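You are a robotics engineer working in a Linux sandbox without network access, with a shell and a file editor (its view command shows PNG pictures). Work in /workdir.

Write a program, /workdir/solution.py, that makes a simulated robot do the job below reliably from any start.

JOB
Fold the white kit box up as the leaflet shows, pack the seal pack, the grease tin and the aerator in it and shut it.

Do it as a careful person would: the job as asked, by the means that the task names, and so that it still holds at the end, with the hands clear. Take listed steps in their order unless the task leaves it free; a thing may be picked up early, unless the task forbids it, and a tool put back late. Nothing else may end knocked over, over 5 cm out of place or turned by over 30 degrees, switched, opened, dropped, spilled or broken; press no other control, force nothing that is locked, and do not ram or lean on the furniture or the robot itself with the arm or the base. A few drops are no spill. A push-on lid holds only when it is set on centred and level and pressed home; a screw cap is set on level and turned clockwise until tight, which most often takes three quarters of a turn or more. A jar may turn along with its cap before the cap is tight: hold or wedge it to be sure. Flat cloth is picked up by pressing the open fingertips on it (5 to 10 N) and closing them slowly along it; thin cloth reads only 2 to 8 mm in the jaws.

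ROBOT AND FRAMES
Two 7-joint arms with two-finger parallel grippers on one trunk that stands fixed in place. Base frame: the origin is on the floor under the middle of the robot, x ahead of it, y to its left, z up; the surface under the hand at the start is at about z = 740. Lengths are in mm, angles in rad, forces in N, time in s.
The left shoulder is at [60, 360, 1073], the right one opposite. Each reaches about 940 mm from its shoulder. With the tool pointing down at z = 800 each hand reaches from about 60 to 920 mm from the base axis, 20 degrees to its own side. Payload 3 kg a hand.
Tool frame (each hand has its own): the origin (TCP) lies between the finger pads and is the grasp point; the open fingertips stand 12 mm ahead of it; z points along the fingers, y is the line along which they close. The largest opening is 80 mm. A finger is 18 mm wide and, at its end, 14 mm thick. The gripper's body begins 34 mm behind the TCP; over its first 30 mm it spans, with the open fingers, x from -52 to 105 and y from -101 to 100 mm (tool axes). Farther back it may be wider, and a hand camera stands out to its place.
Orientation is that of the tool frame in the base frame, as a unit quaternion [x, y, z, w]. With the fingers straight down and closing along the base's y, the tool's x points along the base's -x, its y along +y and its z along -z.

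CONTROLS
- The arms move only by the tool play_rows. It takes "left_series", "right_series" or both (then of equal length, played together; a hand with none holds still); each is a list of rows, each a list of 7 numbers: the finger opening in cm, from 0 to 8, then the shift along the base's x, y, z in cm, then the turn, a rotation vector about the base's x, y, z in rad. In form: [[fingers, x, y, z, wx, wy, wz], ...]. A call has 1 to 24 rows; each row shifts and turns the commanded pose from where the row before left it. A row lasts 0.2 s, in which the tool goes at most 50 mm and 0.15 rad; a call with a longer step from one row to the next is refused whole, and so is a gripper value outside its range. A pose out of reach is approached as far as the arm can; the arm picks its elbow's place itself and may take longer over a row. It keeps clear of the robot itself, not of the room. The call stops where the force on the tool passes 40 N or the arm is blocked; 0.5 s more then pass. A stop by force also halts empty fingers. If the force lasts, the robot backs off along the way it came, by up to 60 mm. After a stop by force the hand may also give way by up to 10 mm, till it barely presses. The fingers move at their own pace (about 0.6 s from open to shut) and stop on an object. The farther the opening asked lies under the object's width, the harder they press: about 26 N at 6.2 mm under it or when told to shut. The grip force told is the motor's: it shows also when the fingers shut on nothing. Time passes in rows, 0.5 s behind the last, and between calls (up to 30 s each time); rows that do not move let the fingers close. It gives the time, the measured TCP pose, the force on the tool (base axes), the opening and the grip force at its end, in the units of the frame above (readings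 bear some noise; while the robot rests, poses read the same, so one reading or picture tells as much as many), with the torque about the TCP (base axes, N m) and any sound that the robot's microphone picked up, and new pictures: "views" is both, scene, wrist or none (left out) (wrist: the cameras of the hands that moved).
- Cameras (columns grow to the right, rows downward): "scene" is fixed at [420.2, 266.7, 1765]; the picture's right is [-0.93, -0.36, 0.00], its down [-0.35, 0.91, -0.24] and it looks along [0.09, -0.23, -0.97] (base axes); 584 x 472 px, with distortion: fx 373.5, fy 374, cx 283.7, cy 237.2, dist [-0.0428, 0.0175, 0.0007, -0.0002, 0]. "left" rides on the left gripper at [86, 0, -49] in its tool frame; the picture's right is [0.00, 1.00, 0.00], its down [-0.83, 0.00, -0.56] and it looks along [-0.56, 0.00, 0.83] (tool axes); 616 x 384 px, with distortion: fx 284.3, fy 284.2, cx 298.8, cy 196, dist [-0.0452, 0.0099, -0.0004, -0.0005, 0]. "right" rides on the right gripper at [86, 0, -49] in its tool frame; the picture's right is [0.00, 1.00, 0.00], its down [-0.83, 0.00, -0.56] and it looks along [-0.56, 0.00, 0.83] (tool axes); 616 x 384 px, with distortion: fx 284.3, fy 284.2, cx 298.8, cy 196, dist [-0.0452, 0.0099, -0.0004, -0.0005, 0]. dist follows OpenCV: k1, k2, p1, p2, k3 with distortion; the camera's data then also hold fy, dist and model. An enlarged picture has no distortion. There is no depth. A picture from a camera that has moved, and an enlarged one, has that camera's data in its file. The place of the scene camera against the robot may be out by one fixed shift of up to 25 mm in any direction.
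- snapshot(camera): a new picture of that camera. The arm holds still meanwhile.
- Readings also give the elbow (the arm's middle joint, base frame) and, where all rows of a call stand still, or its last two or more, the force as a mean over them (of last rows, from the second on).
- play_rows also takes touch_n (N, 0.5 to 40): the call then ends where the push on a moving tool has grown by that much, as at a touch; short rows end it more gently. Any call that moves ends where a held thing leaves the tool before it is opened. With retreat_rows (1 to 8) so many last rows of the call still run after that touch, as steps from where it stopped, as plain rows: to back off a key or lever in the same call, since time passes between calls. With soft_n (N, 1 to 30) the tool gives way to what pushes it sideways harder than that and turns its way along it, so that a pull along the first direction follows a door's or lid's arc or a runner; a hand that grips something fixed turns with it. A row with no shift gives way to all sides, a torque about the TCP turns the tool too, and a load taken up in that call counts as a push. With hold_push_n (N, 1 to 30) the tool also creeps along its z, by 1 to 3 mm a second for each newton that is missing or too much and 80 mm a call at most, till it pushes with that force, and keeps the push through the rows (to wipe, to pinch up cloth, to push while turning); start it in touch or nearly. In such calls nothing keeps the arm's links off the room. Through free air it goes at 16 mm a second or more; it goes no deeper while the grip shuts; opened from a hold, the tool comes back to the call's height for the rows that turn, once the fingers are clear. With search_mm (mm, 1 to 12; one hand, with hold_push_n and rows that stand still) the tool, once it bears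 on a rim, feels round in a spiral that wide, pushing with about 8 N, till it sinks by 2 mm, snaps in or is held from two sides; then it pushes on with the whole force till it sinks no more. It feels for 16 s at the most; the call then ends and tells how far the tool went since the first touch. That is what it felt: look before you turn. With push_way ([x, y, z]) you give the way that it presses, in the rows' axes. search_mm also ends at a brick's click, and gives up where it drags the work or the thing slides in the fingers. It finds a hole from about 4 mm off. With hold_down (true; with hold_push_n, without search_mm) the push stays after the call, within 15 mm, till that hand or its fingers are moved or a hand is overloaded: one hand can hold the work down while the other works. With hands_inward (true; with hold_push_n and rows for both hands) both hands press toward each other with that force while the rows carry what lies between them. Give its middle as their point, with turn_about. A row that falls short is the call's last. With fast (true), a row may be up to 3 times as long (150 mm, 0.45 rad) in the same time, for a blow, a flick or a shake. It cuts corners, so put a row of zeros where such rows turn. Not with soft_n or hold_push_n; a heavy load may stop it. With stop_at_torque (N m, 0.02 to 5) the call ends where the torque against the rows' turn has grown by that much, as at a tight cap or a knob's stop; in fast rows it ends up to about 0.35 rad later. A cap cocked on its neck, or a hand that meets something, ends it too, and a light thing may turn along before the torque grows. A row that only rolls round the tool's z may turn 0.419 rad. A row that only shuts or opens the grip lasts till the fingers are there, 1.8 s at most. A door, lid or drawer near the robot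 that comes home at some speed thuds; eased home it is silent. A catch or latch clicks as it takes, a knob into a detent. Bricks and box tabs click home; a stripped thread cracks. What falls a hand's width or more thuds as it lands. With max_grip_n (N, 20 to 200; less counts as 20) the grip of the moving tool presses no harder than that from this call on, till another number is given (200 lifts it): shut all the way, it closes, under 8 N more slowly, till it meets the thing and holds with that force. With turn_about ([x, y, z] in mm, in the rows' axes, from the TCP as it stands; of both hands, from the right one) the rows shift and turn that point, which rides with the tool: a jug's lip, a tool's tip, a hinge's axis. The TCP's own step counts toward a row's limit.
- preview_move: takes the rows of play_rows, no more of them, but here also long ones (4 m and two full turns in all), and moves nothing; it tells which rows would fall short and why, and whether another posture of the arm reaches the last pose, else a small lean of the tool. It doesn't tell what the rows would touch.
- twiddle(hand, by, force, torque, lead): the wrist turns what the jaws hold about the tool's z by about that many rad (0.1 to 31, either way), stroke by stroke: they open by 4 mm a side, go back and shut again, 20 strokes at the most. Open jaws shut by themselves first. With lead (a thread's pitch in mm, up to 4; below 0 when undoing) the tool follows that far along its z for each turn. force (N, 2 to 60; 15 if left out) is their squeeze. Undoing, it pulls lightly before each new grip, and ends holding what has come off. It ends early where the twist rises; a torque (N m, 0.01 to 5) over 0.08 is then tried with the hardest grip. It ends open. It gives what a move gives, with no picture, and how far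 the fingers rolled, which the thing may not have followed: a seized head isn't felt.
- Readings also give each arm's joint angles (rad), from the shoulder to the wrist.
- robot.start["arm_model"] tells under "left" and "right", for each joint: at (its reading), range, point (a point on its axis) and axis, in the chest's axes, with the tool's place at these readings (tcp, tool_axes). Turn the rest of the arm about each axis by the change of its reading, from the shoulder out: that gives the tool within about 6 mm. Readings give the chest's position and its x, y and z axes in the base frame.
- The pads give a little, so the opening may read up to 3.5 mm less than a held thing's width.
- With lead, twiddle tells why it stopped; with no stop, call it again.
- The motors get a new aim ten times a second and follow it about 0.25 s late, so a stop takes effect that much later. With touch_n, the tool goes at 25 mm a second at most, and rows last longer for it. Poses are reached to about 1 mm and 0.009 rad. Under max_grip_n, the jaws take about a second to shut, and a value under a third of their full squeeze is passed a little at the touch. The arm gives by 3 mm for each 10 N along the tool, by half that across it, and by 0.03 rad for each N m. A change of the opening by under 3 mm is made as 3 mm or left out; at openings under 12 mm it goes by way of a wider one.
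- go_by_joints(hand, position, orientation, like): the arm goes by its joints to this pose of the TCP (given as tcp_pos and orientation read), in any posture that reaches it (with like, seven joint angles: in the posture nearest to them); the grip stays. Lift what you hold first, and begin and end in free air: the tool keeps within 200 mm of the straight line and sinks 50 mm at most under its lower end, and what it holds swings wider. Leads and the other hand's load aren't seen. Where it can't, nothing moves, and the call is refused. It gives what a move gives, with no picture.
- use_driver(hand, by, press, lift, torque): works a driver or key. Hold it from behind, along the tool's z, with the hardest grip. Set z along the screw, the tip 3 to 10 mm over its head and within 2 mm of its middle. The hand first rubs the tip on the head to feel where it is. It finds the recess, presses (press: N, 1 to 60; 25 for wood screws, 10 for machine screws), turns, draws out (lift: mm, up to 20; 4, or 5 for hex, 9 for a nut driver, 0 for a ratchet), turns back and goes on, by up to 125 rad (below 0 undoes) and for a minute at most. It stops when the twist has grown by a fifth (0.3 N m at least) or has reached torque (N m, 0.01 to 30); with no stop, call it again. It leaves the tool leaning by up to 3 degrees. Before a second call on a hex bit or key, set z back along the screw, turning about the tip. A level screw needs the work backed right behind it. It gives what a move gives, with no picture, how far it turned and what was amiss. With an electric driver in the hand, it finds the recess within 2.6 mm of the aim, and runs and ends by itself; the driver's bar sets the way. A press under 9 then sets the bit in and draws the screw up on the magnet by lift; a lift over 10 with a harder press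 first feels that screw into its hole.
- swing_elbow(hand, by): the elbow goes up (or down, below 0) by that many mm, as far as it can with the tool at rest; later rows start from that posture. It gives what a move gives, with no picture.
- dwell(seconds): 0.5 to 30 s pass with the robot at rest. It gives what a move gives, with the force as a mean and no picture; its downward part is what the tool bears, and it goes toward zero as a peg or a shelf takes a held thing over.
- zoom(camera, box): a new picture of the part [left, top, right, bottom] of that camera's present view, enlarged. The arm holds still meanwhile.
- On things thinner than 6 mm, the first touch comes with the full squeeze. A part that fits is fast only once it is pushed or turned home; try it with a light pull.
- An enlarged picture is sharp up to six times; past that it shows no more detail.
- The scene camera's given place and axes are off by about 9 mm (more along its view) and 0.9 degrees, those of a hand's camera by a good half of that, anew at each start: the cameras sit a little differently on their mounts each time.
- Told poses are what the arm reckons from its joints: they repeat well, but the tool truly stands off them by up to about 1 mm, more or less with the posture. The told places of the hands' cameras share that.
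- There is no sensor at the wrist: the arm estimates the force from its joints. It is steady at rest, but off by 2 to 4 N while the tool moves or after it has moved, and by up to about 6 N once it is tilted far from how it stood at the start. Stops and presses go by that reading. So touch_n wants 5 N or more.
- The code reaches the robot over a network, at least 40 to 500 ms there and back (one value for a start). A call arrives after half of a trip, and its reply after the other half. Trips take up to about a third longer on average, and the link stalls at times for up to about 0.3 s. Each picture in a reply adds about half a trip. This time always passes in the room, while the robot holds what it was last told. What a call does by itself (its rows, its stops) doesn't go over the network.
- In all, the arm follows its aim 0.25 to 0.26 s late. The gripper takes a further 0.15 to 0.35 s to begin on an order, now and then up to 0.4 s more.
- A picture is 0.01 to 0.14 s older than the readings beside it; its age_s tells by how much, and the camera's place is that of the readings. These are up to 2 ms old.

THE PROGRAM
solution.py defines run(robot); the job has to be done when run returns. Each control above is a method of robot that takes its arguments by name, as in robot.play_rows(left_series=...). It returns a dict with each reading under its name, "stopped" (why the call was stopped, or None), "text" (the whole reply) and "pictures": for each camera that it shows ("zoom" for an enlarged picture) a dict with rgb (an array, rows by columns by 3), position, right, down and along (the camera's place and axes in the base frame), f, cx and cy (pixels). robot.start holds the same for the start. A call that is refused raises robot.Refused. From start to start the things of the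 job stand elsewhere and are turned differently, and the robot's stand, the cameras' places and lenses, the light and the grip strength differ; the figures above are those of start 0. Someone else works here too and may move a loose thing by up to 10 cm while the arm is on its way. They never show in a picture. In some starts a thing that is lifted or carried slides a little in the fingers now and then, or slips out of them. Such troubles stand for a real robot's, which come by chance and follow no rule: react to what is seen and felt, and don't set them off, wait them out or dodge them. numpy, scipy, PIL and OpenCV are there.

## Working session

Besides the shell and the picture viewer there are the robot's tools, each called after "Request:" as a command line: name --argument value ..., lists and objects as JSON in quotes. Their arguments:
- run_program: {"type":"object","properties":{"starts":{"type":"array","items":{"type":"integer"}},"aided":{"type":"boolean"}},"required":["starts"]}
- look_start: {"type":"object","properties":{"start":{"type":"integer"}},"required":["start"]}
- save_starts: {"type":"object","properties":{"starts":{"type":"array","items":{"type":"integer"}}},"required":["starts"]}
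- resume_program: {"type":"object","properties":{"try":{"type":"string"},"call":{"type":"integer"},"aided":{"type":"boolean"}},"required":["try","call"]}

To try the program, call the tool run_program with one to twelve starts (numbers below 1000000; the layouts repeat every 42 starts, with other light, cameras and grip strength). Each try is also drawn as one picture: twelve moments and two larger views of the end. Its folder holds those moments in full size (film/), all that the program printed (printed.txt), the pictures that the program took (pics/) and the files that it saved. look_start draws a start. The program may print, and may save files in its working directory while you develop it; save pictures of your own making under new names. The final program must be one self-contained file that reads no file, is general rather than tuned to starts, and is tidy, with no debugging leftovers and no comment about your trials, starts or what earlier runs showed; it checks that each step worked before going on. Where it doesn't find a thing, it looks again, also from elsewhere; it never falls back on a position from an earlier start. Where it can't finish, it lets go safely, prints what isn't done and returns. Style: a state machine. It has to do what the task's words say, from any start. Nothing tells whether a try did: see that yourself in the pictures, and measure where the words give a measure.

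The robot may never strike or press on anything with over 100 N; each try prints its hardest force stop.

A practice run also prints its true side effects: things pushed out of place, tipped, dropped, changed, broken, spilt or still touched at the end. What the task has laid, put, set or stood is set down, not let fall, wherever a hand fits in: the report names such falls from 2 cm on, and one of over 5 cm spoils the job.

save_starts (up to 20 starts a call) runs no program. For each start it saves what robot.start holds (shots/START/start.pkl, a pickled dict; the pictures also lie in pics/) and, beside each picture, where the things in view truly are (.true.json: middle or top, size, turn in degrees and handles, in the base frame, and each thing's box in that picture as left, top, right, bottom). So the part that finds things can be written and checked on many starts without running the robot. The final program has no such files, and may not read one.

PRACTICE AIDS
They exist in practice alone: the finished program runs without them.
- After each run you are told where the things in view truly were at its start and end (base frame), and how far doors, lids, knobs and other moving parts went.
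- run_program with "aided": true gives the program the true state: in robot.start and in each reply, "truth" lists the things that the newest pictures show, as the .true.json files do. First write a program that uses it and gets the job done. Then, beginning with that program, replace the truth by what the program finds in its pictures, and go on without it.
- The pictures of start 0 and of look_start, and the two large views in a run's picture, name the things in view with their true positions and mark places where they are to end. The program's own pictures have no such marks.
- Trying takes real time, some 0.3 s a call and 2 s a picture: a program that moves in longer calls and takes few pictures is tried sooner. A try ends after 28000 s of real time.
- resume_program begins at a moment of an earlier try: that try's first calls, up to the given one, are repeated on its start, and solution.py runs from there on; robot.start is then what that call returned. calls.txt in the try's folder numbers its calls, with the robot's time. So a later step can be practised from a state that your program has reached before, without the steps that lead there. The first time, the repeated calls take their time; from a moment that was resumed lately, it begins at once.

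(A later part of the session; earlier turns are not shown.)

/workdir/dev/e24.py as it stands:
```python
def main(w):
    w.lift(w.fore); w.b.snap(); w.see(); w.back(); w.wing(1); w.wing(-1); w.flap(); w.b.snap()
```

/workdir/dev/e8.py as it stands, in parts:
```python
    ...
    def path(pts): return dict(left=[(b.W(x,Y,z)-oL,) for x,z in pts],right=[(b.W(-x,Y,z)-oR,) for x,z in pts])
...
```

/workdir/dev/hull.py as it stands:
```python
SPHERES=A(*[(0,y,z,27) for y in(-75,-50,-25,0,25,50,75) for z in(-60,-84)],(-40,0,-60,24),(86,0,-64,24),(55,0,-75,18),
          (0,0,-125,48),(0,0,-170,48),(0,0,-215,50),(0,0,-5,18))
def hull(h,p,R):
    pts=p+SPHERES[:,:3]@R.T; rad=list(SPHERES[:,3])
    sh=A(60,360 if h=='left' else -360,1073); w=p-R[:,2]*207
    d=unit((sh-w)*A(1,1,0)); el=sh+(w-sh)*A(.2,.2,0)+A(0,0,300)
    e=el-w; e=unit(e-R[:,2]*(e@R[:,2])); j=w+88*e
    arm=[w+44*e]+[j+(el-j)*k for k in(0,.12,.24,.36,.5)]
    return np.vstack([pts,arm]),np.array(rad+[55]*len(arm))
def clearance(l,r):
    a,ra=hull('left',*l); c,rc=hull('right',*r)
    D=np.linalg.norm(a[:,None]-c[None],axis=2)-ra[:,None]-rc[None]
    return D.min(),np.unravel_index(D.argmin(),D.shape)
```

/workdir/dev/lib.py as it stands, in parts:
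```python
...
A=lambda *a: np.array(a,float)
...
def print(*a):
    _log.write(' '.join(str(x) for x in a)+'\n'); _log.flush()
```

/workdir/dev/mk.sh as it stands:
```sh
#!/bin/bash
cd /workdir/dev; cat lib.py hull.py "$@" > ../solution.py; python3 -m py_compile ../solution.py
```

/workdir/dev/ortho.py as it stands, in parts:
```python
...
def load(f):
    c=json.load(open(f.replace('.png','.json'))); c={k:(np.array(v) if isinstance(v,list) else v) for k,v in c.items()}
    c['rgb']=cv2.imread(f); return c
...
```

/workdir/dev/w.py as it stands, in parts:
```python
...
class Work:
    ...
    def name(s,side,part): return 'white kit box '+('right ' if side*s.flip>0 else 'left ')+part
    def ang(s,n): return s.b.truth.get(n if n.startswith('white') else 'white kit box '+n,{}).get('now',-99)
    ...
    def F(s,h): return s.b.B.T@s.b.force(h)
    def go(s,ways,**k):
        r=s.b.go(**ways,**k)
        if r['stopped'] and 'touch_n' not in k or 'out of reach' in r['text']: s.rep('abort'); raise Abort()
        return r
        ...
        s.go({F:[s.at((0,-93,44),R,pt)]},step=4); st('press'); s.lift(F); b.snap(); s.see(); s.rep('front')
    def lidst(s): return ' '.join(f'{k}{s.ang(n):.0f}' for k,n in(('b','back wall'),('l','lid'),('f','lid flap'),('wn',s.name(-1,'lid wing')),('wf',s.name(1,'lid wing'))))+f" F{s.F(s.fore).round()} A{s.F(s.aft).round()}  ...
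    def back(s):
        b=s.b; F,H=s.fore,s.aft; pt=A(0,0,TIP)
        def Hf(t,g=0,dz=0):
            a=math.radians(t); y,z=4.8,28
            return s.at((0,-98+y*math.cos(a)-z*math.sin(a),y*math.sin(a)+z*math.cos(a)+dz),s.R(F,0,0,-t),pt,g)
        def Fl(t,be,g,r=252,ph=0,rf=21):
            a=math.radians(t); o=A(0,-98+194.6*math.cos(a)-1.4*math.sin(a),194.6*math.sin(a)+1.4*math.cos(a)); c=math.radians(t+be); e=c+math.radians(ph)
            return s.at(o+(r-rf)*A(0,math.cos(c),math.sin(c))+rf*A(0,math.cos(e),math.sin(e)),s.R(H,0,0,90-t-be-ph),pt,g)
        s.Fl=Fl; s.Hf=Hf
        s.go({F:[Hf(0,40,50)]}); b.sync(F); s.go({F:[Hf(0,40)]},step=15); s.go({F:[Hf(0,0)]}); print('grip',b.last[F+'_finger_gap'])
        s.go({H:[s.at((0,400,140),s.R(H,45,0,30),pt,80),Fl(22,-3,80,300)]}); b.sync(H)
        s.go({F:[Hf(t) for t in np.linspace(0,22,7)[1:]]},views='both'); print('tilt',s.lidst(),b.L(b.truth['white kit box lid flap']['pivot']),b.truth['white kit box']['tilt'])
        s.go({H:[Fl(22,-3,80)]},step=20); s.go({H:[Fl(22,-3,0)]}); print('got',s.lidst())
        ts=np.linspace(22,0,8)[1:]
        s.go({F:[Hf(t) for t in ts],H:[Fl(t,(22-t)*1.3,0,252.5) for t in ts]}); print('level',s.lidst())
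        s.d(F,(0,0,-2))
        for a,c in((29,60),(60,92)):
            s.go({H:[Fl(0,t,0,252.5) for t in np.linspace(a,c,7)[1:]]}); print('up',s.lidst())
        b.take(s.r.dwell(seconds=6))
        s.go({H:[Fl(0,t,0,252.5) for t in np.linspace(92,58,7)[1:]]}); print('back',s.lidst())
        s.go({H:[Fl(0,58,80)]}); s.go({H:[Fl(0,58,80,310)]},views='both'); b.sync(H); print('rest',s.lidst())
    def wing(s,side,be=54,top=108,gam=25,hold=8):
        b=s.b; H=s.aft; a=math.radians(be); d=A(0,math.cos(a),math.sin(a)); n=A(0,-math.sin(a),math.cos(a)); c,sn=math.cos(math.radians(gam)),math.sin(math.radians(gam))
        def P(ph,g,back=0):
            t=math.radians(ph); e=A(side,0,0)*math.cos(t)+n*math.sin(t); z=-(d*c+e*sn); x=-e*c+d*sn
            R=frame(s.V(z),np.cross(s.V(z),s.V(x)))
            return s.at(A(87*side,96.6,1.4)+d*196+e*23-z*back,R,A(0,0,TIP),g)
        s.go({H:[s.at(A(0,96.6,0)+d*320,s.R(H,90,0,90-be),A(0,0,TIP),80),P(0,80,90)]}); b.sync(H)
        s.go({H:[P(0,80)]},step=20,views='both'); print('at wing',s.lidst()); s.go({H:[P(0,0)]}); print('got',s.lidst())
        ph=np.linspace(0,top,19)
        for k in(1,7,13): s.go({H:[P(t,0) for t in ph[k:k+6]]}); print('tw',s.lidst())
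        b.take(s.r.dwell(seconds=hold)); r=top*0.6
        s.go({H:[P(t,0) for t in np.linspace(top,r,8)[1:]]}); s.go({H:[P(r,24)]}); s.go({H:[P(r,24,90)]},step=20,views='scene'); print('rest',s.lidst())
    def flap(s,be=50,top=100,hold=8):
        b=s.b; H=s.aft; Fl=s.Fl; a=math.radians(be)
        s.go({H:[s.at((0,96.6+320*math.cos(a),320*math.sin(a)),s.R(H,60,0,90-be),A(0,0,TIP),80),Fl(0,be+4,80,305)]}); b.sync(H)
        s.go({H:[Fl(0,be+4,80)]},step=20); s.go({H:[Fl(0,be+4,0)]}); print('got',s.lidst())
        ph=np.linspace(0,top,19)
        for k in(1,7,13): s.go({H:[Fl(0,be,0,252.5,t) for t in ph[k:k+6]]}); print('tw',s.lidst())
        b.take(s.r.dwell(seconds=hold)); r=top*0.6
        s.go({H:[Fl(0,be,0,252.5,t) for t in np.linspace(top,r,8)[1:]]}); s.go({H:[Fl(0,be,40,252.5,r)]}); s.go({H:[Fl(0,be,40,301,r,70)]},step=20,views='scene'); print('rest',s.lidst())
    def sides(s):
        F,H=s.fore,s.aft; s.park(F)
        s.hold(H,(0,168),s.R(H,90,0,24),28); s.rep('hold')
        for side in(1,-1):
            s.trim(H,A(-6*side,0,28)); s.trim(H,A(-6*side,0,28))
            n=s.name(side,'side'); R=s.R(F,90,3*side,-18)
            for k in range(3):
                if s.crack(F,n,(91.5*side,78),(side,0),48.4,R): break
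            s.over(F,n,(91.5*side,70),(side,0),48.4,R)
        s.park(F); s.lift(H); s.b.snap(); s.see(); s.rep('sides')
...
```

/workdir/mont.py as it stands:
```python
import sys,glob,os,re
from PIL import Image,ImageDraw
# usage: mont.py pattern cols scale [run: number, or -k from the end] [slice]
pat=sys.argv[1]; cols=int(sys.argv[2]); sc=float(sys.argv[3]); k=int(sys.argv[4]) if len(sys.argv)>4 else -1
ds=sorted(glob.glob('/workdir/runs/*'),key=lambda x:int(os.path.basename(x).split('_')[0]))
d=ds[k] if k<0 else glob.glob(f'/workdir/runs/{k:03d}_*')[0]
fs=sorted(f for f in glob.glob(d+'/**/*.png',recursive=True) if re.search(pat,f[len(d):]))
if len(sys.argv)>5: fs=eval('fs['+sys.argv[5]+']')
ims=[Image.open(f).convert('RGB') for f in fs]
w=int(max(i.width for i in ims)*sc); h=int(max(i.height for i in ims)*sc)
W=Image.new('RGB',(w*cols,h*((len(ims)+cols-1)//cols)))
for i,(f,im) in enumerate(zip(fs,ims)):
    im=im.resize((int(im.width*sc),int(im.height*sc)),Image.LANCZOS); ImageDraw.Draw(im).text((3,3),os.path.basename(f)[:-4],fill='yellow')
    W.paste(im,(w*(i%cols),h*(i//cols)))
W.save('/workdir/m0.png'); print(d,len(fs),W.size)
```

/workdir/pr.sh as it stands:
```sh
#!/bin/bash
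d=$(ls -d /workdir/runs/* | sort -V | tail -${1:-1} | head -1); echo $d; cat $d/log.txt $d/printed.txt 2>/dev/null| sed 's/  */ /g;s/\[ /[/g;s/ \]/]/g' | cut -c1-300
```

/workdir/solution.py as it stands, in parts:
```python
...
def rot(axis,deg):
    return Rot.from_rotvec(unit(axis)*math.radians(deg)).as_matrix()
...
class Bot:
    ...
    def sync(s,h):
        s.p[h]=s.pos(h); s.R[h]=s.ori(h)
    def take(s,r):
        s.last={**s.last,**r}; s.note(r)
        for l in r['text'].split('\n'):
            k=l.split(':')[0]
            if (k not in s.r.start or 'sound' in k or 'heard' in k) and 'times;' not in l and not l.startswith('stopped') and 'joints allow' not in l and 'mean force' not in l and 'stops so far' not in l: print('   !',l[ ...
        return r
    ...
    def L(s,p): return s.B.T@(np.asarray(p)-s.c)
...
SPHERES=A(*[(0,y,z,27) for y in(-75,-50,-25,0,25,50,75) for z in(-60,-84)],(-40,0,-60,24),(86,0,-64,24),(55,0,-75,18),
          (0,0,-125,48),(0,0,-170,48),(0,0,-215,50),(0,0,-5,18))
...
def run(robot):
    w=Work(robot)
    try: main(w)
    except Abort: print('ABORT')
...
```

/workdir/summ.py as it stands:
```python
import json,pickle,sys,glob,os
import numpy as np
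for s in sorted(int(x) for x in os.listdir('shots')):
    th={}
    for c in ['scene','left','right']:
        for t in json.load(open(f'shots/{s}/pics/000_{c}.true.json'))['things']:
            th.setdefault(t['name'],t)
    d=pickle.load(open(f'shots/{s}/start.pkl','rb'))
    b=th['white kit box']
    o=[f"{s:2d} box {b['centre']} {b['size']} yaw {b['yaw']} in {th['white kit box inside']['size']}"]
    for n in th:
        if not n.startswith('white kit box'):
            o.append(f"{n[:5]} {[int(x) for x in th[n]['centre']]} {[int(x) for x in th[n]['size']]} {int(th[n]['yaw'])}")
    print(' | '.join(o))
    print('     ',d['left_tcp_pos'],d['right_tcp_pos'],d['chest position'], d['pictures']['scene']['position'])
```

```bash
cd /workdir; python3 - <<'E'
import pickle,json
s=pickle.load(open('shots/24/start.pkl','rb'))
m=s['arm_model']; print(m.keys()); 
for h in('left','right'): print(h,json.dumps(m[h])[:1500])
E
python3 summ.py 2>/dev/null | head -50 | cut -c1-170
```

```text
dict_keys(['left', 'right'])
left {"at": [0.18309, -0.05184, 0.08255, 2.23071, 0.00524, 0.96272, 0.26285], "range": [[-2.86234, 2.86234], [-1.72788, 1.72788], [-2.86234, 2.86234], [0.10472, 3.03687], [-2.86234, 2.86234], [-0.57596, 3.12414], [-3.64774, 2.07694]], "point": [[60.0, 360.0, 0.0], [60.0, 360.0, 0.0], [43.9, 363.0, 315.6], [123.4, 341.3, 319.8], [473.1, 246.9, 168.1], [473.1, 246.9, 168.1], [558.1, 224.0, 61.1]], "axis": [[0.0, 0.0, -1.0], [0.1821, 0.9833, 0.0], [0.051, -0.0094, -0.9987], [0.2625, 0.9649, 0.0043], [-0.7925, 0.2131, 0.5714], [0.2596, 0.9657, 0.0], [0.0001, 0.0, 1.0]], "slides": [false, false, false, false, false, false, false], "tcp": [558.1, 224.0, -38.9], "tool_axes": [[-1.0, -0.0001, 0.0001], [-0.0001, 1.0, 0.0], [-0.0001, 0.0, -1.0]]}
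right {"at": [0.12374, 0.09704, 0.08203, 2.07415, -0.00942, 0.9704, 0.20996], "range": [[-2.86234, 2.86234], [-1.72788, 1.72788], [-2.86234, 2.86234], [0.10472, 3.03687], [-2.86234, 2.86234], [-0.57596, 3.12414], [-3.64774, 2.07694]], "point": [[60.0, -360.0, 0.0], [60.0, -360.0, 0.0], [90.4, -356.2, 314.5], [170.8, -339.4, 306.5], [526.4, -264.2, 157.8], [526.4, -264.2, 157.8], [612.5, -245.8, 50.8]], "axis": [[0.0, 0.0, 1.0], [-0.1234, 0.9924, 0.0], [0.0962, 0.012, 0.9953], [-0.2038, 0.979, 0.0079], [0.807, 0.1726, -0.5647], [-0.2091, 0.9779, 0.0001], [0.0003, 0.0002, -1.0]], "slides": [false, false, false, false, false, false, false], "tcp": [612.5, -245.8, -49.2], "tool_axes": [[-1.0, -0.0007, -0.0003], [-0.0007, 1.0, 0.0002], [0.0003, 0.0002, -1.0]]}
 0 box [692.0, -15.0, 741.0] [183.0, 193.0, 3.0] yaw 173.0 in [156.0, 156.0] | seal  [565, 465, 750] [70, 45, 20] 175 | greas [727, 253, 750] [48, 48, 20] 86 | aerat [536
      [561.2, 274.1, 1043.6] [652.5, -175.1, 980.0] [0.2, -0.2, 1073.0] [ 420.2  266.7 1765. ]
 1 box [628.0, -46.0, 741.0] [183.0, 193.0, 3.0] yaw 161.0 in [156.0, 156.0] | seal  [649, 268, 750] [70, 45, 20] 162 | greas [483, 308, 750] [48, 48, 20] -130 | aerat [7
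      [521.3, 227.9, 1058.8] [617.4, -211.0, 975.2] [0.0, -0.0, 1072.8] [  -97.1 -1079.5  1916.4]
 2 box [688.0, -111.0, 741.0] [183.0, 193.0, 3.0] yaw -172.0 in [156.0, 156.0] | seal  [556, 269, 750] [70, 45, 20] -109 | greas [642, 286, 750] [48, 48, 20] -149 | aerat
      [554.1, 217.1, 1055.2] [488.2, -234.8, 1003.9] [0.1, 0.0, 1072.9] [ 325.5 -761.2 1444.9]
 3 box [600.0, 180.0, 741.0] [183.0, 193.0, 3.0] yaw 150.0 in [156.0, 156.0] | seal  [777, 541, 750] [70, 45, 20] 45 | greas [661, 403, 750] [48, 48, 20] -61 | aerat [564
      [480.1, 385.3, 980.9] [593.9, -38.1, 1026.4] [0.0, -0.0, 1072.9] [ 559.6  759.6 1583.3]
 4 box [517.0, 80.0, 741.0] [183.0, 193.0, 3.0] yaw -156.0 in [156.0, 156.0] | seal  [665, 531, 750] [70, 45, 20] -169 | greas [414, 509, 750] [48, 48, 20] 169 | aerat [4
      [400.1, 330.5, 1014.5] [409.3, -34.0, 1063.1] [0.1, 0.2, 1072.9] [  191.  -1212.6  1888.8]
 5 box [707.0, 248.0, 741.0] [183.0, 193.0, 3.0] yaw 156.0 in [156.0, 156.0] | seal  [592, 487, 750] [70, 45, 20] 100 | greas [681, 508, 750] [48, 48, 20] -30 | aerat [82
      [457.5, 445.7, 1002.5] [631.5, 0.2, 990.3] [-0.0, -0.0, 1072.8] [ 735.6 -340.8 1538.3]
 6 box [525.0, 43.0, 741.0] [183.0, 193.0, 3.0] yaw -172.0 in [156.0, 156.0] | seal  [567, 428, 750] [70, 45, 20] 154 | greas [680, 375, 750] [48, 48, 20] -2 | aerat [581
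      [534.4, 307.2, 1034.4] [523.9, -185.8, 1018.5] [0.0, 0.1, 1072.9] [  63.5  199.5 2089.2]
 7 box [623.0, 140.0, 741.0] [183.0, 193.0, 3.0] yaw 167.0 in [156.0, 156.0] | seal  [452, 488, 750] [70, 45, 20] -145 | greas [447, 264, 750] [48, 48, 20] 84 | aerat [44
      [474.1, 361.6, 1067.3] [483.5, -40.1, 1033.0] [-0.1, -0.0, 1073.0] [ 130.6 -768.1 1777.7]
 8 box [627.0, 99.0, 741.0] [183.0, 193.0, 3.0] yaw 170.0 in [156.0, 156.0] | seal  [445, 217, 750] [70, 45, 20] -24 | greas [629, 376, 750] [48, 48, 20] 158 | aerat [710
      [539.8, 258.8, 990.5] [625.0, -160.8, 980.0] [0.1, -0.0, 1073.0] [ 168.2 -972.4 1579.9]
 9 box [666.0, 47.0, 741.0] [183.0, 193.0, 3.0] yaw 143.0 in [156.0, 156.0] | seal  [528, 422, 750] [70, 45, 20] -104 | greas [656, 389, 750] [48, 48, 20] 40 | aerat [609
      [562.5, 401.1, 1048.4] [526.7, -147.0, 1002.2] [-0.0, 0.0, 1073.0] [ 419.3 -694.  1568. ]
10 box [655.0, 19.0, 741.0] [183.0, 193.0, 3.0] yaw 160.0 in [156.0, 156.0] | seal  [601, 355, 750] [70, 45, 20] 72 | greas [779, 295, 750] [48, 48, 20] -69 | aerat [574,
      [623.9, 267.1, 1021.8] [531.6, -204.8, 972.4] [-0.1, -0.0, 1073.1] [ 215.8 -214.6 2117.4]
11 box [706.0, 146.0, 741.0] [183.0, 193.0, 3.0] yaw -174.0 in [156.0, 156.0] | seal  [533, 413, 750] [70, 45, 20] -155 | greas [526, 522, 750] [48, 48, 20] -88 | aerat [
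      [407.5, 364.7, 1021.0] [595.4, -18.8, 1029.4] [-0.1, 0.0, 1073.0] [ 238.3  953.9 1842.3]
12 box [585.0, 95.0, 741.0] [183.0, 193.0, 3.0] yaw 179.0 in [156.0, 156.0] | seal  [421, 340, 750] [70, 45, 20] 84 | greas [712, 446, 750] [48, 48, 20] 48 | aerat [430, 
      [552.4, 362.1, 975.3] [406.5, -60.4, 1072.6] [0.1, -0.1, 1073.1] [ 145.6 -901.1 1521.9]
13 box [627.0, 112.0, 741.0] [183.0, 193.0, 3.0] yaw 155.0 in [156.0, 156.0] | seal  [752, 383, 750] [70, 45, 20] -110 | greas [501, 447, 750] [48, 48, 20] 96 | aerat [67
      [485.7, 402.7, 1069.2] [510.8, -85.4, 1055.9] [0.1, -0.0, 1072.9] [ -20.2 -862.5 1560.6]
14 box [645.0, 166.0, 741.0] [183.0, 193.0, 3.0] yaw 169.0 in [156.0, 156.0] | seal  [459, 405, 750] [70, 45, 20] -160 | greas [611, 470, 750] [48, 48, 20] 112 | aerat [5
      [525.7, 396.7, 980.3] [482.4, -52.0, 991.7] [0.1, 0.1, 1073.1] [ -40.9 -775.5 2226.6]
15 box [562.0, 34.0, 741.0] [183.0, 193.0, 3.0] yaw -172.0 in [156.0, 156.0] | seal  [601, 435, 750] [70, 45, 20] 130 | greas [510, 334, 750] [48, 48, 20] 73 | aerat [694
      [473.5, 228.5, 1056.6] [551.8, -146.2, 982.3] [-0.1, -0.1, 1073.0] [  62.1  840.7 1694.9]
16 box [595.0, 16.0, 741.0] [183.0, 193.0, 3.0] yaw 179.0 in [156.0, 156.0] | seal  [482, 419, 750] [70, 45, 20] -103 | greas [461, 301, 750] [48, 48, 20] -56 | aerat [44
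      [557.8, 316.1, 1075.3] [556.8, -85.6, 983.4] [-0.0, -0.1, 1073.0] [ 506.7  942.7 1167. ]
17 box [654.0, 20.0, 741.0] [183.0, 193.0, 3.0] yaw -17.0 in [156.0, 156.0] | seal  [480, 241, 750] [70, 45, 20] -156 | greas [569, 372, 750] [48, 48, 20] -121 | aerat [6
      [599.4, 318.7, 1014.5] [519.5, -168.7, 1071.8] [0.1, 0.1, 1073.2] [ 142.8 1043.  2100.6]
18 box [642.0, -34.0, 741.0] [183.0, 193.0, 3.0] yaw 0.0 in [156.0, 156.0] | seal  [592, 412, 750] [70, 45, 20] 116 | greas [780, 403, 750] [48, 48, 20] -37 | aerat [673,
      [525.8, 218.4, 998.7] [554.9, -161.7, 1027.2] [0.0, -0.0, 1072.9] [ 302.6 1259.5 1992.7]
19 box [705.0, 72.0, 741.0] [183.0, 193.0, 3.0] yaw 180.0 in [156.0, 156.0] | seal  [729, 507, 750] [70, 45, 20] -107 | greas [624, 324, 750] [48, 48, 20] -73 | aerat [84
      [568.7, 369.6, 1045.6] [492.1, -158.2, 1051.6] [0.1, -0.0, 1072.9] [ 421.3  -91.3 1790.1]
20 box [650.0, 85.0, 741.0] [183.0, 193.0, 3.0] yaw 147.0 in [156.0, 156.0] | seal  [516, 333, 750] [70, 45, 20] 173 | greas [563, 534, 750] [48, 48, 20] 111 | aerat [594
      [427.1, 294.9, 1040.5] [480.3, -68.0, 1036.9] [-0.1, -0.0, 1073.1] [ 505.   795.9 1487.5]
21 box [654.0, 49.0, 741.0] [183.0, 193.0, 3.0] yaw -172.0 in [156.0, 156.0] | seal  [710, 483, 750] [70, 45, 20] 3 | greas [762, 272, 750] [48, 48, 20] 15 | aerat [566, 
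      [505.2, 348.1, 1039.9] [556.3, -185.6, 1016.8] [0.0, -0.3, 1073.0] [ 450.9  719.7 1561.3]
22 box [730.0, -17.0, 741.0] [183.0, 193.0, 3.0] yaw 1.0 in [156.0, 156.0] | seal  [683, 434, 750] [70, 45, 20] -172 | greas [866, 419, 750] [48, 48, 20] -13 | aerat [731
      [477.0, 271.2, 1065.9] [623.1, -235.4, 1070.9] [-0.2, 0.1, 1073.1] [-178.7 1562.3 2168.2]
23 box [593.0, 125.0, 741.0] [183.0, 193.0, 3.0] yaw 163.0 in [156.0, 156.0] | seal  [468, 395, 750] [70, 45, 20] 17 | greas [423, 247, 750] [48, 48, 20] -177 | aerat [59
      [580.1, 384.3, 1002.2] [662.0, -143.7, 1050.1] [-0.1, 0.0, 1073.0] [ 169.    35.4 1760.2]
24 box [580.0, 10.0, 741.0] [183.0, 193.0, 3.0] yaw 176.0 in [156.0, 156.0] | seal  [757, 238, 750] [70, 45, 20] 52 | greas [816, 340, 750] [48, 48, 20] -145 | aerat [653
      [558.1, 224.1, 1034.2] [612.6, -245.5, 1023.9] [0.1, -0.1, 1073.0] [  -48.6 -1195.6  2061.7]
```

```bash
cd /workdir/dev; cat > kin.py <<'E'
import numpy as np
from scipy.spatial.transform import Rotation as Rot
def rod(a,t):
    K=np.array([[0,-a[2],a[1]],[a[2],0,-a[0]],[-a[1],a[0],0]]); return np.eye(3)+np.sin(t)*K+(1-np.cos(t))*K@K
class Arm:
    def __init__(s,start,h):
        m=start['arm_model'][h]; s.at=np.array(m['at']); s.rng=np.array(m['range']); c=np.array(start['chest position'])
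        s.pt=np.array(m['point'])+c; s.ax=np.array(m['axis']); s.tcp=np.array(m['tcp'])+c; s.R0=np.array(m['tool_axes']).T; s.q=s.at.copy()
    def fk(s,q):
        R=np.eye(3); t=np.zeros(3); P=[];Ax=[]
        for i in range(7):
            P.append(R@s.pt[i]+t); Ax.append(R@s.ax[i]); Q=rod(s.ax[i],q[i]-s.at[i])
            t=t+R@(s.pt[i]-Q@s.pt[i]); R=R@Q
        return R@s.tcp+t,R@s.R0,np.array(P),np.array(Ax)
    def track(s,p,R,n=8):
        q=s.q
        for k in range(n):
            p0,R0,P,Ax=s.fk(q); e=np.r_[(p-p0)/300,Rot.from_matrix(R@R0.T).as_rotvec()]
            J=np.vstack([np.cross(Ax,p0-P).T/300,Ax.T])
            lo=q-s.rng[:,0]; hi=s.rng[:,1]-q
            w=np.ones(7); dq=J.T@np.linalg.solve(J@J.T+1e-4*np.eye(6),e)
            w[((lo<1e-3)&(dq<0))|((hi<1e-3)&(dq>0))]=0; Jw=J*w
            Ji=Jw.T@np.linalg.inv(Jw@Jw.T+1e-4*np.eye(6))
            g=np.clip(0.5-lo,0,None)-np.clip(0.5-hi,0,None); g[2]+=-0.02*q[2]
            dq=Ji@e+(np.eye(7)-Ji@Jw)@(g*w)*(0.15 if k<n-3 else 0)
            q=np.clip(q+dq*min(1,0.3/np.abs(dq).max()),*s.rng.T)
        s.q=q; p0,R0,s.P,s.Ax=s.fk(q); m=np.minimum(q-s.rng[:,0],s.rng[:,1]-q)
        return np.linalg.norm(p-p0)+300*Rot.from_matrix(R@R0.T).magnitude(),m.min(),int(m.argmin())+1
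E
cat > dry.py <<'E'
import sys,pickle,json,numpy as np,os,inspect
from scipy.spatial.transform import Rotation as Rot
sys.path.insert(0,'/workdir'); sys.path.insert(0,'/workdir/dev'); os.chdir('/tmp')
import solution as S
from kin import Arm
def hull(arm,p,R):
    pts=p+S.SPHERES[:,:3]@R.T; w=p-R[:,2]*207; j=arm.P[4]; el=arm.P[3]
    a=[(w+j)/2]+[j+(el-j)*k for k in(0,.12,.24,.36,.5,.75,1)]
    return np.vstack([pts,a]),np.r_[S.SPHERES[:,3],[55]*len(a)]
class Fake:
    class Refused(Exception): pass
    def __init__(s,n,at=None):
        s.start=pickle.load(open(f'/workdir/shots/{n}/start.pkl','rb')); th={}
        for c in('scene','left','right'):
            for t in json.load(open(f'/workdir/shots/{n}/pics/000_{c}.true.json'))['things']: th[t['name']]=t
        if at:
            B=th['white kit box']; B['centre']=[at[0],at[1],741]; B['yaw']=at[2]; a=np.radians(at[2]); th['white kit box lid flap']={'name':'white kit box lid flap','now':0,'pivot':[at[0]-327*np.sin(a),at[1]+327*np.cos(a),741],'centre':[0,0,0]}
        for k in S.SHORT: th.setdefault('white kit box '+k,{'name':'white kit box '+k,'now':0.0,'centre':th['white kit box']['centre'],'pivot':th['white kit box']['centre']})
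        for t in th.values():
            if 'now' in t and 'back wall' not in t['name']: t['now']=20.0
        s.start['truth']=list(th.values()); s.st=dict(s.start); s.st['text']=''; s.n=0; s.arm={h:Arm(s.start,h) for h in('left','right')}; s.out={}
    def play_rows(s,left_series=None,right_series=None,**k):
        s.n+=1; fs=[f for f in inspect.stack()[2:] if f.function not in('go','d','one','<lambda>')]; tag=f'{fs[0].function}:{fs[0].lineno}'
        o=s.out.setdefault(tag,[1e9,None,0,9,''])
        for i in range(len(left_series or right_series)):
            hs=[]
            for h,r in(('left',left_series),('right',right_series)):
                if r:
                    r=np.array(r[i]); assert np.linalg.norm(r[1:4])<=5.001 and np.linalg.norm(r[4:])<=0.1501 and 0<=r[0]<=8,(tag,r)
                    s.st[h+'_tcp_pos']=list(np.array(s.st[h+'_tcp_pos'])+10*r[1:4]); s.st[h+'_finger_gap']=r[0]*10
                    s.st[h+'_orientation']=list((Rot.from_rotvec(r[4:])*Rot.from_quat(s.st[h+'_orientation'])).as_quat())
                p,R=np.array(s.st[h+'_tcp_pos']),Rot.from_quat(s.st[h+'_orientation']).as_matrix()
                if r is not None or not hasattr(s.arm[h],'P'):
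                    e,m,j=s.arm[h].track(p,R,6); o[2]=max(o[2],e)
                    if m<o[3]: o[3]=m; o[4]=f'{h[0]}{j}'
                hs.append(hull(s.arm[h],p,R))
            D=np.linalg.norm(hs[0][0][:,None]-hs[1][0][None],axis=2)-hs[0][1][:,None]-hs[1][1][None]
            if D.min()<o[0]: o[0]=D.min(); o[1]=tuple(int(x) for x in np.unravel_index(D.argmin(),D.shape))
        return dict(s.st)
    def dwell(s,**k): return dict(s.st)
    snapshot=zoom=preview_move=dwell
LIM=float(sys.argv[2]) if len(sys.argv)>2 else 15
for at in [tuple(map(float,a.split(','))) for a in sys.argv[3:]] or [None]:
    f=Fake(int(sys.argv[1]),at); S.run(f)
    print(at,'calls',f.n,'; '.join(f'{t}'+(f' clear {o[0]:.0f}{o[1]}' if o[0]<LIM else '')+(f' ERR {o[2]:.0f}' if o[2]>3 else '')+(f' {o[4]} {o[3]:.2f}' if o[3]<0.1 else '') for t,o in f.out.items() if o[0]<LIM or o[2]>3 or o[3]<0.1))
E
time python3 dry.py 24 15 557,43,178 557,150,178 620,100,180 500,100,180; grep -n "def wing" -A10 ../solution.py | cut -c1-90
```

```text
(557.0, 43.0, 178.0) calls 43 wing:317 ERR 10 r4 0.00; wing:318 r4 0.00; wing:320 r6 0.08
(557.0, 150.0, 178.0) calls 43 wing:317 r7 0.00; wing:318 r7 0.00
(620.0, 100.0, 180.0) calls 43 wing:317 ERR 21 r7 0.00; wing:318 r7 0.00
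(500.0, 100.0, 180.0) calls 43 wing:317 ERR 25 r7 0.00; wing:318 ERR 19 r4 0.00; wing:320 r4 0.01
311:    def wing(s,side,be=54,top=108,gam=25,hold=8):
312-        b=s.b; H=s.aft; a=math.radians(be); d=A(0,math.cos(a),math.sin(a)); n=A(0,-mat
313-        def P(ph,g,back=0):
314-            t=math.radians(ph); e=A(side,0,0)*math.cos(t)+n*math.sin(t); z=-(d*c+e*sn)
315-            R=frame(s.V(z),np.cross(s.V(z),s.V(x)))
316-            return s.at(A(87*side,96.6,1.4)+d*196+e*23-z*back,R,A(0,0,TIP),g)
317-        s.go({H:[s.at(A(0,96.6,0)+d*320,s.R(H,90,0,90-be),A(0,0,TIP),80),P(0,80,90)]})
318-        s.go({H:[P(0,80)]},step=20,views='both'); print('at wing',s.lidst()); s.go({H:
319-        ph=np.linspace(0,top,19)
320-        for k in(1,7,13): s.go({H:[P(t,0) for t in ph[k:k+6]]}); print('tw',s.lidst())
321-        b.take(s.r.dwell(seconds=hold)); r=top*0.6
real	0m3.469s
user	0m3.131s
sys	0m0.166s
```

```bash
cd /workdir/dev; cat > scan.py <<'E'
import pickle,numpy as np,sys,math
from kin import Arm
from scipy.spatial.transform import Rotation as Rot
st=pickle.load(open('/workdir/shots/24/start.pkl','rb')); A=lambda *a:np.array(a,float)
def frame(z,x):
    z=z/np.linalg.norm(z); x=x-z*(x@z); x/=np.linalg.norm(x); return np.column_stack([x,np.cross(z,x),z])
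def follow(h,poses):
    a=Arm(st,h); p,R=a.fk(a.q)[:2]; worst=9;err=0;J=0
    for k,(p1,R1) in enumerate(poses):
        w=Rot.from_matrix(R1@R.T).as_rotvec(); n=int(max(np.linalg.norm(p1-p)/50,np.linalg.norm(w)/.15))+1
        for i in range(1,n+1):
            e,m,j=a.track(p+(p1-p)*i/n,Rot.from_rotvec(w*i/n).as_matrix()@R,6)
            if k>1 or (k==1 and i==n):
                err=max(err,e)
                if m<worst: worst,J=m,j
        p,R=p1,R1
    return f'{worst:.2f}j{J}' if err<3 else f'E{err:3.0f}j{J}'
if __name__=='__main__':
  for side,cam in((1,-1),(-1,-1),(-1,1)):
    for be in(54,75):
      for gam in(10,25):
        o=[]
        for c in((480,60),(550,60),(640,60),(480,160),(550,160),(640,160)):
            V=lambda p:A(p[0],-p[1],p[2]); a=math.radians(be); d=A(0,math.cos(a),math.sin(a)); n=A(0,-math.sin(a),math.cos(a)); cs,sn=math.cos(math.radians(gam)),math.sin(math.radians(gam))
            def P(ph,back=0):
                t=math.radians(ph); e=A(side,0,0)*math.cos(t)+n*math.sin(t); z=-(d*cs+e*sn); x=cam*(e*cs-d*sn)
                return A(*c,740)+V(A(87*side,96.6,1.4)+d*196+e*23-z*(back+13)),frame(V(z),V(x))
            o.append(follow('right',[(A(c[0],c[1]-280,1000),frame(A(0,0,-1),A(-.2,-1,0))),P(0,50)]+[P(t) for t in(0,36,72,108)]))
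        print(side,cam,be,gam,*o)
E
python3 scan.py
```

```text
1 -1 54 10 0.71j4 0.93j4 0.94j2 0.82j4 1.04j4 0.86j2
1 -1 54 25 0.67j4 0.90j4 E 14j4 0.82j4 0.97j2 E118j4
1 -1 75 10 0.87j4 1.11j4 0.90j2 1.09j4 1.07j2 0.38j4
1 -1 75 25 0.94j4 0.99j2 E 52j4 1.08j2 0.77j4 E 93j4
-1 -1 54 10 0.00j4 0.02j7 E 28j7 0.13j4 E 31j7 0.00j7
-1 -1 54 25 E 63j6 0.00j4 0.00j1 E 17j4 0.00j1 0.14j6
-1 -1 75 10 0.16j4 0.34j4 0.59j4 0.37j4 0.52j4 0.75j4
-1 -1 75 25 0.02j4 0.17j4 0.40j4 0.27j4 0.40j4 0.61j4
-1 1 54 10 0.03j4 0.24j4 0.43j7 0.21j4 0.29j7 0.27j7
-1 1 54 25 0.03j4 0.08j7 0.12j7 E 28j5 E170j5 E196j6
-1 1 75 10 0.01j7 E 11j7 0.00j7 0.00j7 0.00j7 0.00j7
-1 1 75 25 0.05j4 0.09j7 0.00j7 0.00j7 0.00j7 0.00j7
```

```bash
cd /workdir/dev; python3 - <<'E'
s=open('w.py').read()
i=s.index('    def lidst(s)'); j=s.index('    def sides(s):')
new='''    def lidst(s):
        b=s.b; p=b.L(b.truth['white kit box lid flap']['pivot']); la=math.radians(s.ang('lid'))
        be=math.degrees(math.atan2(p[2]-1.4,p[1]-96.6)-math.atan2(182.9*math.sin(la),48.1+182.9*math.cos(la)))
        return f'b{be:.0f} '+' '.join(f'{k}{s.ang(n):.0f}' for k,n in(('l','lid'),('f','lid flap'),('wn',s.name(-1,'lid wing')),('wf',s.name(1,'lid wing'))))+f" F{s.F(s.fore).round()} A{s.F(s.aft).round()} g{s.b.last[s.aft+'_finger_gap']} tilt{b.truth['white kit box']['tilt']}"
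    def pitch(s,p,t): return A(0,-98,0)+rot((1,0,0),t)@(A(*p)-A(0,-98,0))
    def Fl(s,be,la,ph,g,X=-50,t=0,out=0,pull=0):
        e=lambda a: A(0,math.cos(math.radians(a)),math.sin(math.radians(a)))
        p=A(X,96.6,1.4)+48.1*e(be)+(182.9+pull)*e(be+la)+(21+out)*e(be+la+ph)
        return s.at(s.pitch(p,t),s.R(s.aft,0,0,90-t-be-la-ph),A(0,0,TIP),g)
    def back(s):
        b=s.b; F,H=s.fore,s.aft; pt=A(0,0,TIP); Fl=s.Fl
        Hf=lambda t,g=0,dz=0: s.at(s.pitch((-91.5,20,26+dz),t),s.R(F,90,0,-15-t),pt,g)
        s.go({F:[Hf(0,40,55)]}); b.sync(F); s.go({F:[Hf(0,40)]},step=15); s.go({F:[Hf(0,0)]}); print('grip',b.last[F+'_finger_gap'])
        s.go({H:[s.at((0,400,140),s.R(H,45,0,30),pt,80),Fl(-3,0,0,80,t=22,out=45)]}); b.sync(H)
        s.go({F:[Hf(t) for t in np.linspace(0,22,7)[1:]]},views='scene'); print('tilt',s.lidst(),b.L(b.truth['white kit box lid flap']['pivot']))
        s.go({H:[Fl(-3,0,0,80,t=22)]},step=20); s.go({H:[Fl(-3,0,0,0,t=22)]}); print('got',s.lidst())
        ts=np.linspace(22,0,8)[1:]
        s.go({F:[Hf(t,0,-4*(t==0)) for t in ts],H:[Fl(22-t,0,0,0,t=t,pull=(22-t)/8) for t in ts]}); print('level',s.lidst())
        for a,c in((22,55),(55,90)):
            s.go({H:[Fl(t,0,0,0,pull=3) for t in np.linspace(a,c,7)[1:]]}); print('up',s.lidst())
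        s.go({H:[Fl(90,12,0,0,pull=3)]}); b.take(s.r.dwell(seconds=6)); print('held',s.lidst())
        s.go({H:[Fl(90-45*k,12+43*k,0,0) for k in np.linspace(0,1,7)[1:]]}); b.take(s.r.dwell(seconds=4)); print('crease',s.lidst())
        s.go({H:[Fl(50,28,0,0)]}); s.go({H:[Fl(50,28,0,80)]}); s.go({H:[Fl(50,28,0,80,out=45)]},views='scene'); b.sync(H); print('rest',s.lidst())
    def wing(s,side,be=50,la=28,top=104,gam=15,hold=8):
        b=s.b; H=s.aft; a=math.radians(be+la); d=A(0,math.cos(a),math.sin(a)); n=A(0,-math.sin(a),math.cos(a)); c,sn=math.cos(math.radians(gam)),math.sin(math.radians(gam))
        o=A(87*side,96.6+48.1*math.cos(math.radians(be)),1.4+48.1*math.sin(math.radians(be)))
        def P(ph,g,back=0):
            t=math.radians(ph); e=A(side,0,0)*math.cos(t)+n*math.sin(t); z=-(d*c+e*sn); x=-e*c+d*sn
            R=frame(s.V(z),np.cross(s.V(z),s.V(x)))
            return s.at(o+d*150+e*25-z*back,R,A(0,0,TIP),g)
        s.go({H:[s.at(o*A(0,1,1)+d*250,s.R(H,60,0,12),A(0,0,TIP),80),P(0,80,95)]}); b.sync(H)
        s.go({H:[P(0,80)]},step=20,views='wrist'); print('at wing',s.lidst()); s.go({H:[P(0,0)]}); print('got',s.lidst())
        ph=np.linspace(0,top,19)
        for k in(1,7,13): s.go({H:[P(t,0) for t in ph[k:k+6]]}); print('tw',s.lidst())
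        b.take(s.r.dwell(seconds=hold)); r=top*0.6
        s.go({H:[P(t,0) for t in np.linspace(top,r,8)[1:]]}); s.go({H:[P(r,24)]}); s.go({H:[P(r,24,95)]},step=20,views='scene'); print('rest',s.lidst())
    def flap(s,top=95,hold=8,X=40):
        b=s.b; H=s.aft; Fl=s.Fl; a=math.radians(78)
        s.go({H:[s.at((0,127+250*math.cos(a),38+250*math.sin(a)),s.R(H,60,0,12),A(0,0,TIP),80),Fl(50,28,0,80,X,out=45)]}); b.sync(H)
        s.go({H:[Fl(50,28,0,80,X)]},step=20); s.go({H:[Fl(50,28,0,0,X)]}); print('got',s.lidst())
        way=lambda k,g=0,**kw: Fl(50-10*k,28-10*k,top*k,g,X,**kw)
        ks=np.linspace(0,1,19)
        for k in(1,7,13): s.go({H:[way(t) for t in ks[k:k+6]]}); print('tw',s.lidst())
        b.take(s.r.dwell(seconds=hold))
        s.go({H:[way(1-k)[:2]+(0,) if 0 else Fl(40+10*k,18+10*k,top*(1-0.42*k),0,X) for k in np.linspace(0,1,6)[1:]]}); r=top*0.58
        s.go({H:[Fl(50,28,r,30,X)]}); s.go({H:[Fl(50,28,r,30,X,out=40)]},step=20,views='scene'); print('rest',s.lidst())
'''
open('w.py','w').write(s[:i]+new+s[j:])
E
./mk.sh w.py e24.py; python3 dry.py 24 15 557,43,178 557,120,178 620,60,180 500,100,180; grep -n "def back" ../solution.py
```

```text
(557.0, 43.0, 178.0) calls 43 back:309 clear 1(19, 12); back:310 clear -1(19, 12)
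(557.0, 120.0, 178.0) calls 43 back:309 clear 1(19, 12); back:310 clear -1(19, 12)
(620.0, 60.0, 180.0) calls 43 back:309 clear 1(19, 12); back:310 clear -1(19, 12)
(500.0, 100.0, 180.0) calls 43 back:309 clear 1(19, 12); back:310 clear -1(19, 12)
298:    def back(s):
```

```bash
cd /workdir/dev; sed -i 's/s.pitch((-91.5,20,26+dz),t)/s.pitch((-91.5,5,26+dz),t)/; s/def Fl(s,be,la,ph,g,X=-50/def Fl(s,be,la,ph,g,X=-35/' w.py; ./mk.sh w.py e24.py; python3 dry.py 24 15 557,43,178
```

```text
(557.0, 43.0, 178.0) calls 43 back:309 clear 12(19, 12); back:310 clear 12(19, 12)
```

Request:
resume_program --try "051_start24" --call 148 --aided true

```text
start 24: the program ran to its end; ended at 338 s after 13 calls; force stops 0; side effects: kit box flap is still touched; kit box right side is still touched; picture: runs/053_start24/film.png
truly, at the start (base frame, mm): white kit box middle [580.0, 10.0, 741.0], turned 176.0 degrees; seal pack middle [757.0, 238.0, 750.0], turned 52.0 degrees; white kit box inside top [580.0, 8.0, 743.0], turned 176.0 degrees; grease tin middle [816.0, 340.0, 750.0], turned -145.0 degrees; aerator middle [653.0, -572.0, 749.0], turned 133.0 degrees; white kit box left lid wing middle [667.0, -237.0, 741.0], turned to 0.0 degrees (shut 90.0, open 0.0); white kit box lid middle [561.0, -226.0, 741.0], turned to 0.0 degrees (shut 90.0, open 0.0); white kit box inner wall middle [594.0, 184.0, 741.0], turned to 0.0 degrees (shut 90.0, open 0.0); white kit box wall top middle [591.0, 157.0, 741.0], turned to -0.0 degrees (shut 90.0, open 0.0); white kit box lid flap middle [553.0, -336.0, 741.0], turned to 0.0 degrees (shut 90.0, open 0.0); white kit box front wall middle [589.0, 130.0, 741.0], turned to -0.0 degrees (shut 90.0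, open 0.0); white kit box back wall middle [570.0, -111.0, 741.0], turned to -0.0 degrees (shut 90.0, open 0.0); white kit box right front ear middle [474.0, 141.0, 741.0], turned to -0.0 degrees (shut 90.0, open 0.0); white kit box left back ear middle [686.0, -119.0, 741.0], turned to 0.0 degrees (shut 90.0, open 0.0); white kit box right lid wing middle [456.0, -221.0, 741.0], turned to 0.0 degrees (shut 90.0, open 0.0); white kit box left front ear middle [705.0, 123.0, 741.0], turned to -0.0 degrees (shut 90.0, open 0.0)
truly, at the end (base frame, mm): white kit box middle [559.0, 44.0, 743.0], turned 178.0 degrees; seal pack middle [757.0, 238.0, 750.0], turned 52.0 degrees; white kit box inside top [559.0, 43.0, 744.0], turned 178.0 degrees; grease tin middle [816.0, 340.0, 750.0], turned -145.0 degrees; aerator middle [653.0, -572.0, 749.0], turned 133.0 degrees; white kit box right side middle [467.0, 47.0, 767.0], turned to 89.9 degrees (shut 90.0, open 0.0); white kit box lid flap middle [556.0, -13.0, 990.0], turned to -0.9 degrees (shut 90.0, open 0.0); white kit box right back ear middle [492.0, -47.0, 768.0], turned to 89.3 degrees (shut 90.0, open 0.0); white kit box inner wall middle [561.0, 134.0, 767.0], turned to 98.0 degrees (shut 90.0, open 0.0); white kit box right lid wing middle [450.0, -33.0, 884.0], turned to 0.1 degrees (shut 90.0, open 0.0); white kit box lid middle [556.0, -36.0, 882.0], turned to 16.0 degrees (shut 90.0, open 0.0); white kit box wall top middle [561.0, 138.0, 790.0], turned to 81.0 degrees (shut 90.0, open 0.0); white kit box back wall middle [556.0, -54.0, 768.0], turned to 85.4 degrees (shut 90.0, open 0.0); white kit box front wall middle [561.0, 141.0, 766.0], turned to 89.5 degrees (shut 90.0, open 0.0); white kit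 box left back ear middle [621.0, -51.0, 769.0], turned to 89.2 degrees (shut 90.0, open 0.0); white kit box left side middle [651.0, 42.0, 767.0], turned to 88.6 degrees (shut 90.0, open 0.0)
truly, parts that move: white kit box left lid wing turns from 90 (shut) to 0 (open) degrees: 0 at the start, 0 to 0.1 on the way, 0.1 at the end; white kit box lid turns from 90 (shut) to 0 (open) degrees: 0 at the start, -1.6 to 31.3 on the way, 16 at the end; white kit box inner wall turns from 90 (shut) to 0 (open) degrees: 0 at the start, 0 to 98 on the way, 98 at the end; white kit box wall top turns from 90 (shut) to 0 (open) degrees: -0 at the start, -0 to 81 on the way, 81 at the end; white kit box lid flap turns from 90 (shut) to 0 (open) degrees: 0 at the start, -4.9 to 0 on the way, -0.9 at the end; white kit box front wall turns from 90 (shut) to 0 (open) degrees: -0 at the start, -0 to 89.5 on the way, 89.5 at the end; white kit box back wall turns from 90 (shut) to 0 (open) degrees: -0 at the start, -2.8 to 85.4 on the way, 85.4 at the end; white kit box right front ear turns from 90 (shut) to 0 (open) degrees: -0 at the start, -0 to -0 on the way, -0 at the end
```

```bash
cd /workdir; ./pr.sh;  python3 mont.py 'pics/' 4 0.6 -1 '-8:'
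```

```text
/workdir/runs/053_start24
 ! taken
grip 2.8
tilt b36 l-2 f0 wn0 wf0 F[1. 1. 0.] A[-1. 7. 4.] g80.0 tilt22 [1. 302.2 143.]
got b37 l-1 f-0 wn0 wf0 F[1. -0. 0.] A[0. 9. 4.] g2.3 tilt22
level b14 l10 f-2 wn0 wf0 F[-2. 2. 12.] A[-1. 2. -1.] g2.3 tilt0
up b30 l31 f-5 wn0 wf0 F[-4. 3. 17.] A[1. 1. -7.] g2.3 tilt2
up b77 l16 f-3 wn0 wf0 F[0. 1. 14.] A[-2. -1. -6.] g2.3 tilt1
 ! right hand out of reach, approached as far as the arm can: row 2 (row 2: the arm would meet the other arm; short by 3.0 mm and 0.017 rad)
[abort] t338 Ff[0. -0. 14.] Fa[-1. 2. -3.] wt=81 iw=98 fw=90 flap=-1 lid=16 rs=90 ls=89 rbe=89 lbe=89 bw=85 box[3. -0.] 178/1
ABORT
/workdir/runs/053_start24 2 (1400, 283)
```

```bash
cd /workdir/dev; sed -i 's/s.pitch((-91.5,5,26+dz),t)/s.pitch((-91.5,0,26+dz),t)/; s/def Fl(s,be,la,ph,g,X=-35/def Fl(s,be,la,ph,g,X=-25/; s/Fl(90,12,0,0,pull=3)/Fl(90,12,-10,0,pull=3)/' w.py; ./mk.sh w.py e24.py; python3 dry.py 24 35 557,43,178
```

```text
(557.0, 43.0, 178.0) calls 43 back:309 clear 34(19, 12); back:310 clear 20(19, 12)
```

Request:
resume_program --try "051_start24" --call 148 --aided true

```text
start 24: the program ran to its end; ended at 441 s after 50 calls; force stops 0; side effects: kit box right side is still touched; picture: runs/054_start24/film.png
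truly, at the start (base frame, mm): white kit box middle [580.0, 10.0, 741.0], turned 176.0 degrees; seal pack middle [757.0, 238.0, 750.0], turned 52.0 degrees; white kit box inside top [580.0, 8.0, 743.0], turned 176.0 degrees; grease tin middle [816.0, 340.0, 750.0], turned -145.0 degrees; aerator middle [653.0, -572.0, 749.0], turned 133.0 degrees; white kit box left lid wing middle [667.0, -237.0, 741.0], turned to 0.0 degrees (shut 90.0, open 0.0); white kit box lid middle [561.0, -226.0, 741.0], turned to 0.0 degrees (shut 90.0, open 0.0); white kit box inner wall middle [594.0, 184.0, 741.0], turned to 0.0 degrees (shut 90.0, open 0.0); white kit box wall top middle [591.0, 157.0, 741.0], turned to -0.0 degrees (shut 90.0, open 0.0); white kit box lid flap middle [553.0, -336.0, 741.0], turned to 0.0 degrees (shut 90.0, open 0.0); white kit box front wall middle [589.0, 130.0, 741.0], turned to -0.0 degrees (shut 90.0, open 0.0); white kit box back wall middle [570.0, -111.0, 741.0], turned to -0.0 degrees (shut 90.0, open 0.0); white kit box right front ear middle [474.0, 141.0, 741.0], turned to -0.0 degrees (shut 90.0, open 0.0); white kit box left back ear middle [686.0, -119.0, 741.0], turned to 0.0 degrees (shut 90.0, open 0.0); white kit box right lid wing middle [456.0, -221.0, 741.0], turned to 0.0 degrees (shut 90.0, open 0.0); white kit box left front ear middle [705.0, 123.0, 741.0], turned to -0.0 degrees (shut 90.0, open 0.0)
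truly, at the end (base frame, mm): white kit box middle [557.0, 45.0, 742.0], turned 178.0 degrees; seal pack middle [757.0, 238.0, 750.0], turned 52.0 degrees; white kit box inside top [557.0, 43.0, 743.0], turned 178.0 degrees; grease tin middle [816.0, 340.0, 750.0], turned -145.0 degrees; aerator middle [653.0, -572.0, 749.0], turned 133.0 degrees; white kit box right side middle [466.0, 48.0, 766.0], turned to 90.1 degrees (shut 90.0, open 0.0); white kit box right back ear middle [490.0, -49.0, 765.0], turned to 84.2 degrees (shut 90.0, open 0.0); white kit box inner wall middle [560.0, 134.0, 767.0], turned to 98.0 degrees (shut 90.0, open 0.0); white kit box wall top middle [560.0, 138.0, 790.0], turned to 81.0 degrees (shut 90.0, open 0.0); white kit box front wall middle [560.0, 141.0, 766.0], turned to 89.5 degrees (shut 90.0, open 0.0); white kit box back wall middle [554.0, -74.0, 752.0], turned to 25.0 degrees (shut 90.0, open 0.0); white kit box left side middle [649.0, 42.0, 766.0], turned to 88.7 degrees (shut 90.0, open 0.0); white kit box lid flap middle [549.0, -227.0, 916.0], turned to 0.2 degrees (shut 90.0, open 0.0); white kit box left back ear middle [620.0, -55.0, 766.0], turned to 81.0 degrees (shut 90.0, open 0.0); white kit box lid middle [551.0, -155.0, 831.0], turned to 24.5 degrees (shut 90.0, open 0.0); white kit box left lid wing middle [657.0, -160.0, 834.0], turned to 1.0 degrees (shut 90.0, open 0.0)
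truly, parts that move: white kit box left lid wing turns from 90 (shut) to 0 (open) degrees: 0 at the start, 0 to 1 on the way, 1 at the end; white kit box lid turns from 90 (shut) to 0 (open) degrees: 0 at the start, -1.6 to 60.4 on the way, 24.5 at the end; white kit box inner wall turns from 90 (shut) to 0 (open) degrees: 0 at the start, 0 to 98 on the way, 98 at the end; white kit box wall top turns from 90 (shut) to 0 (open) degrees: -0 at the start, -0 to 81 on the way, 81 at the end; white kit box lid flap turns from 90 (shut) to 0 (open) degrees: 0 at the start, -9.9 to 1.1 on the way, 0.2 at the end; white kit box front wall turns from 90 (shut) to 0 (open) degrees: -0 at the start, -0 to 89.5 on the way, 89.5 at the end; white kit box back wall turns from 90 (shut) to 0 (open) degrees: -0 at the start, -2.9 to 86.3 on the way, 25 at the end; white kit box right front ear turns from 90 (shut) to 0 (open) degrees: -0 at the start, -0 to -0 on the way, -0 at the end
```

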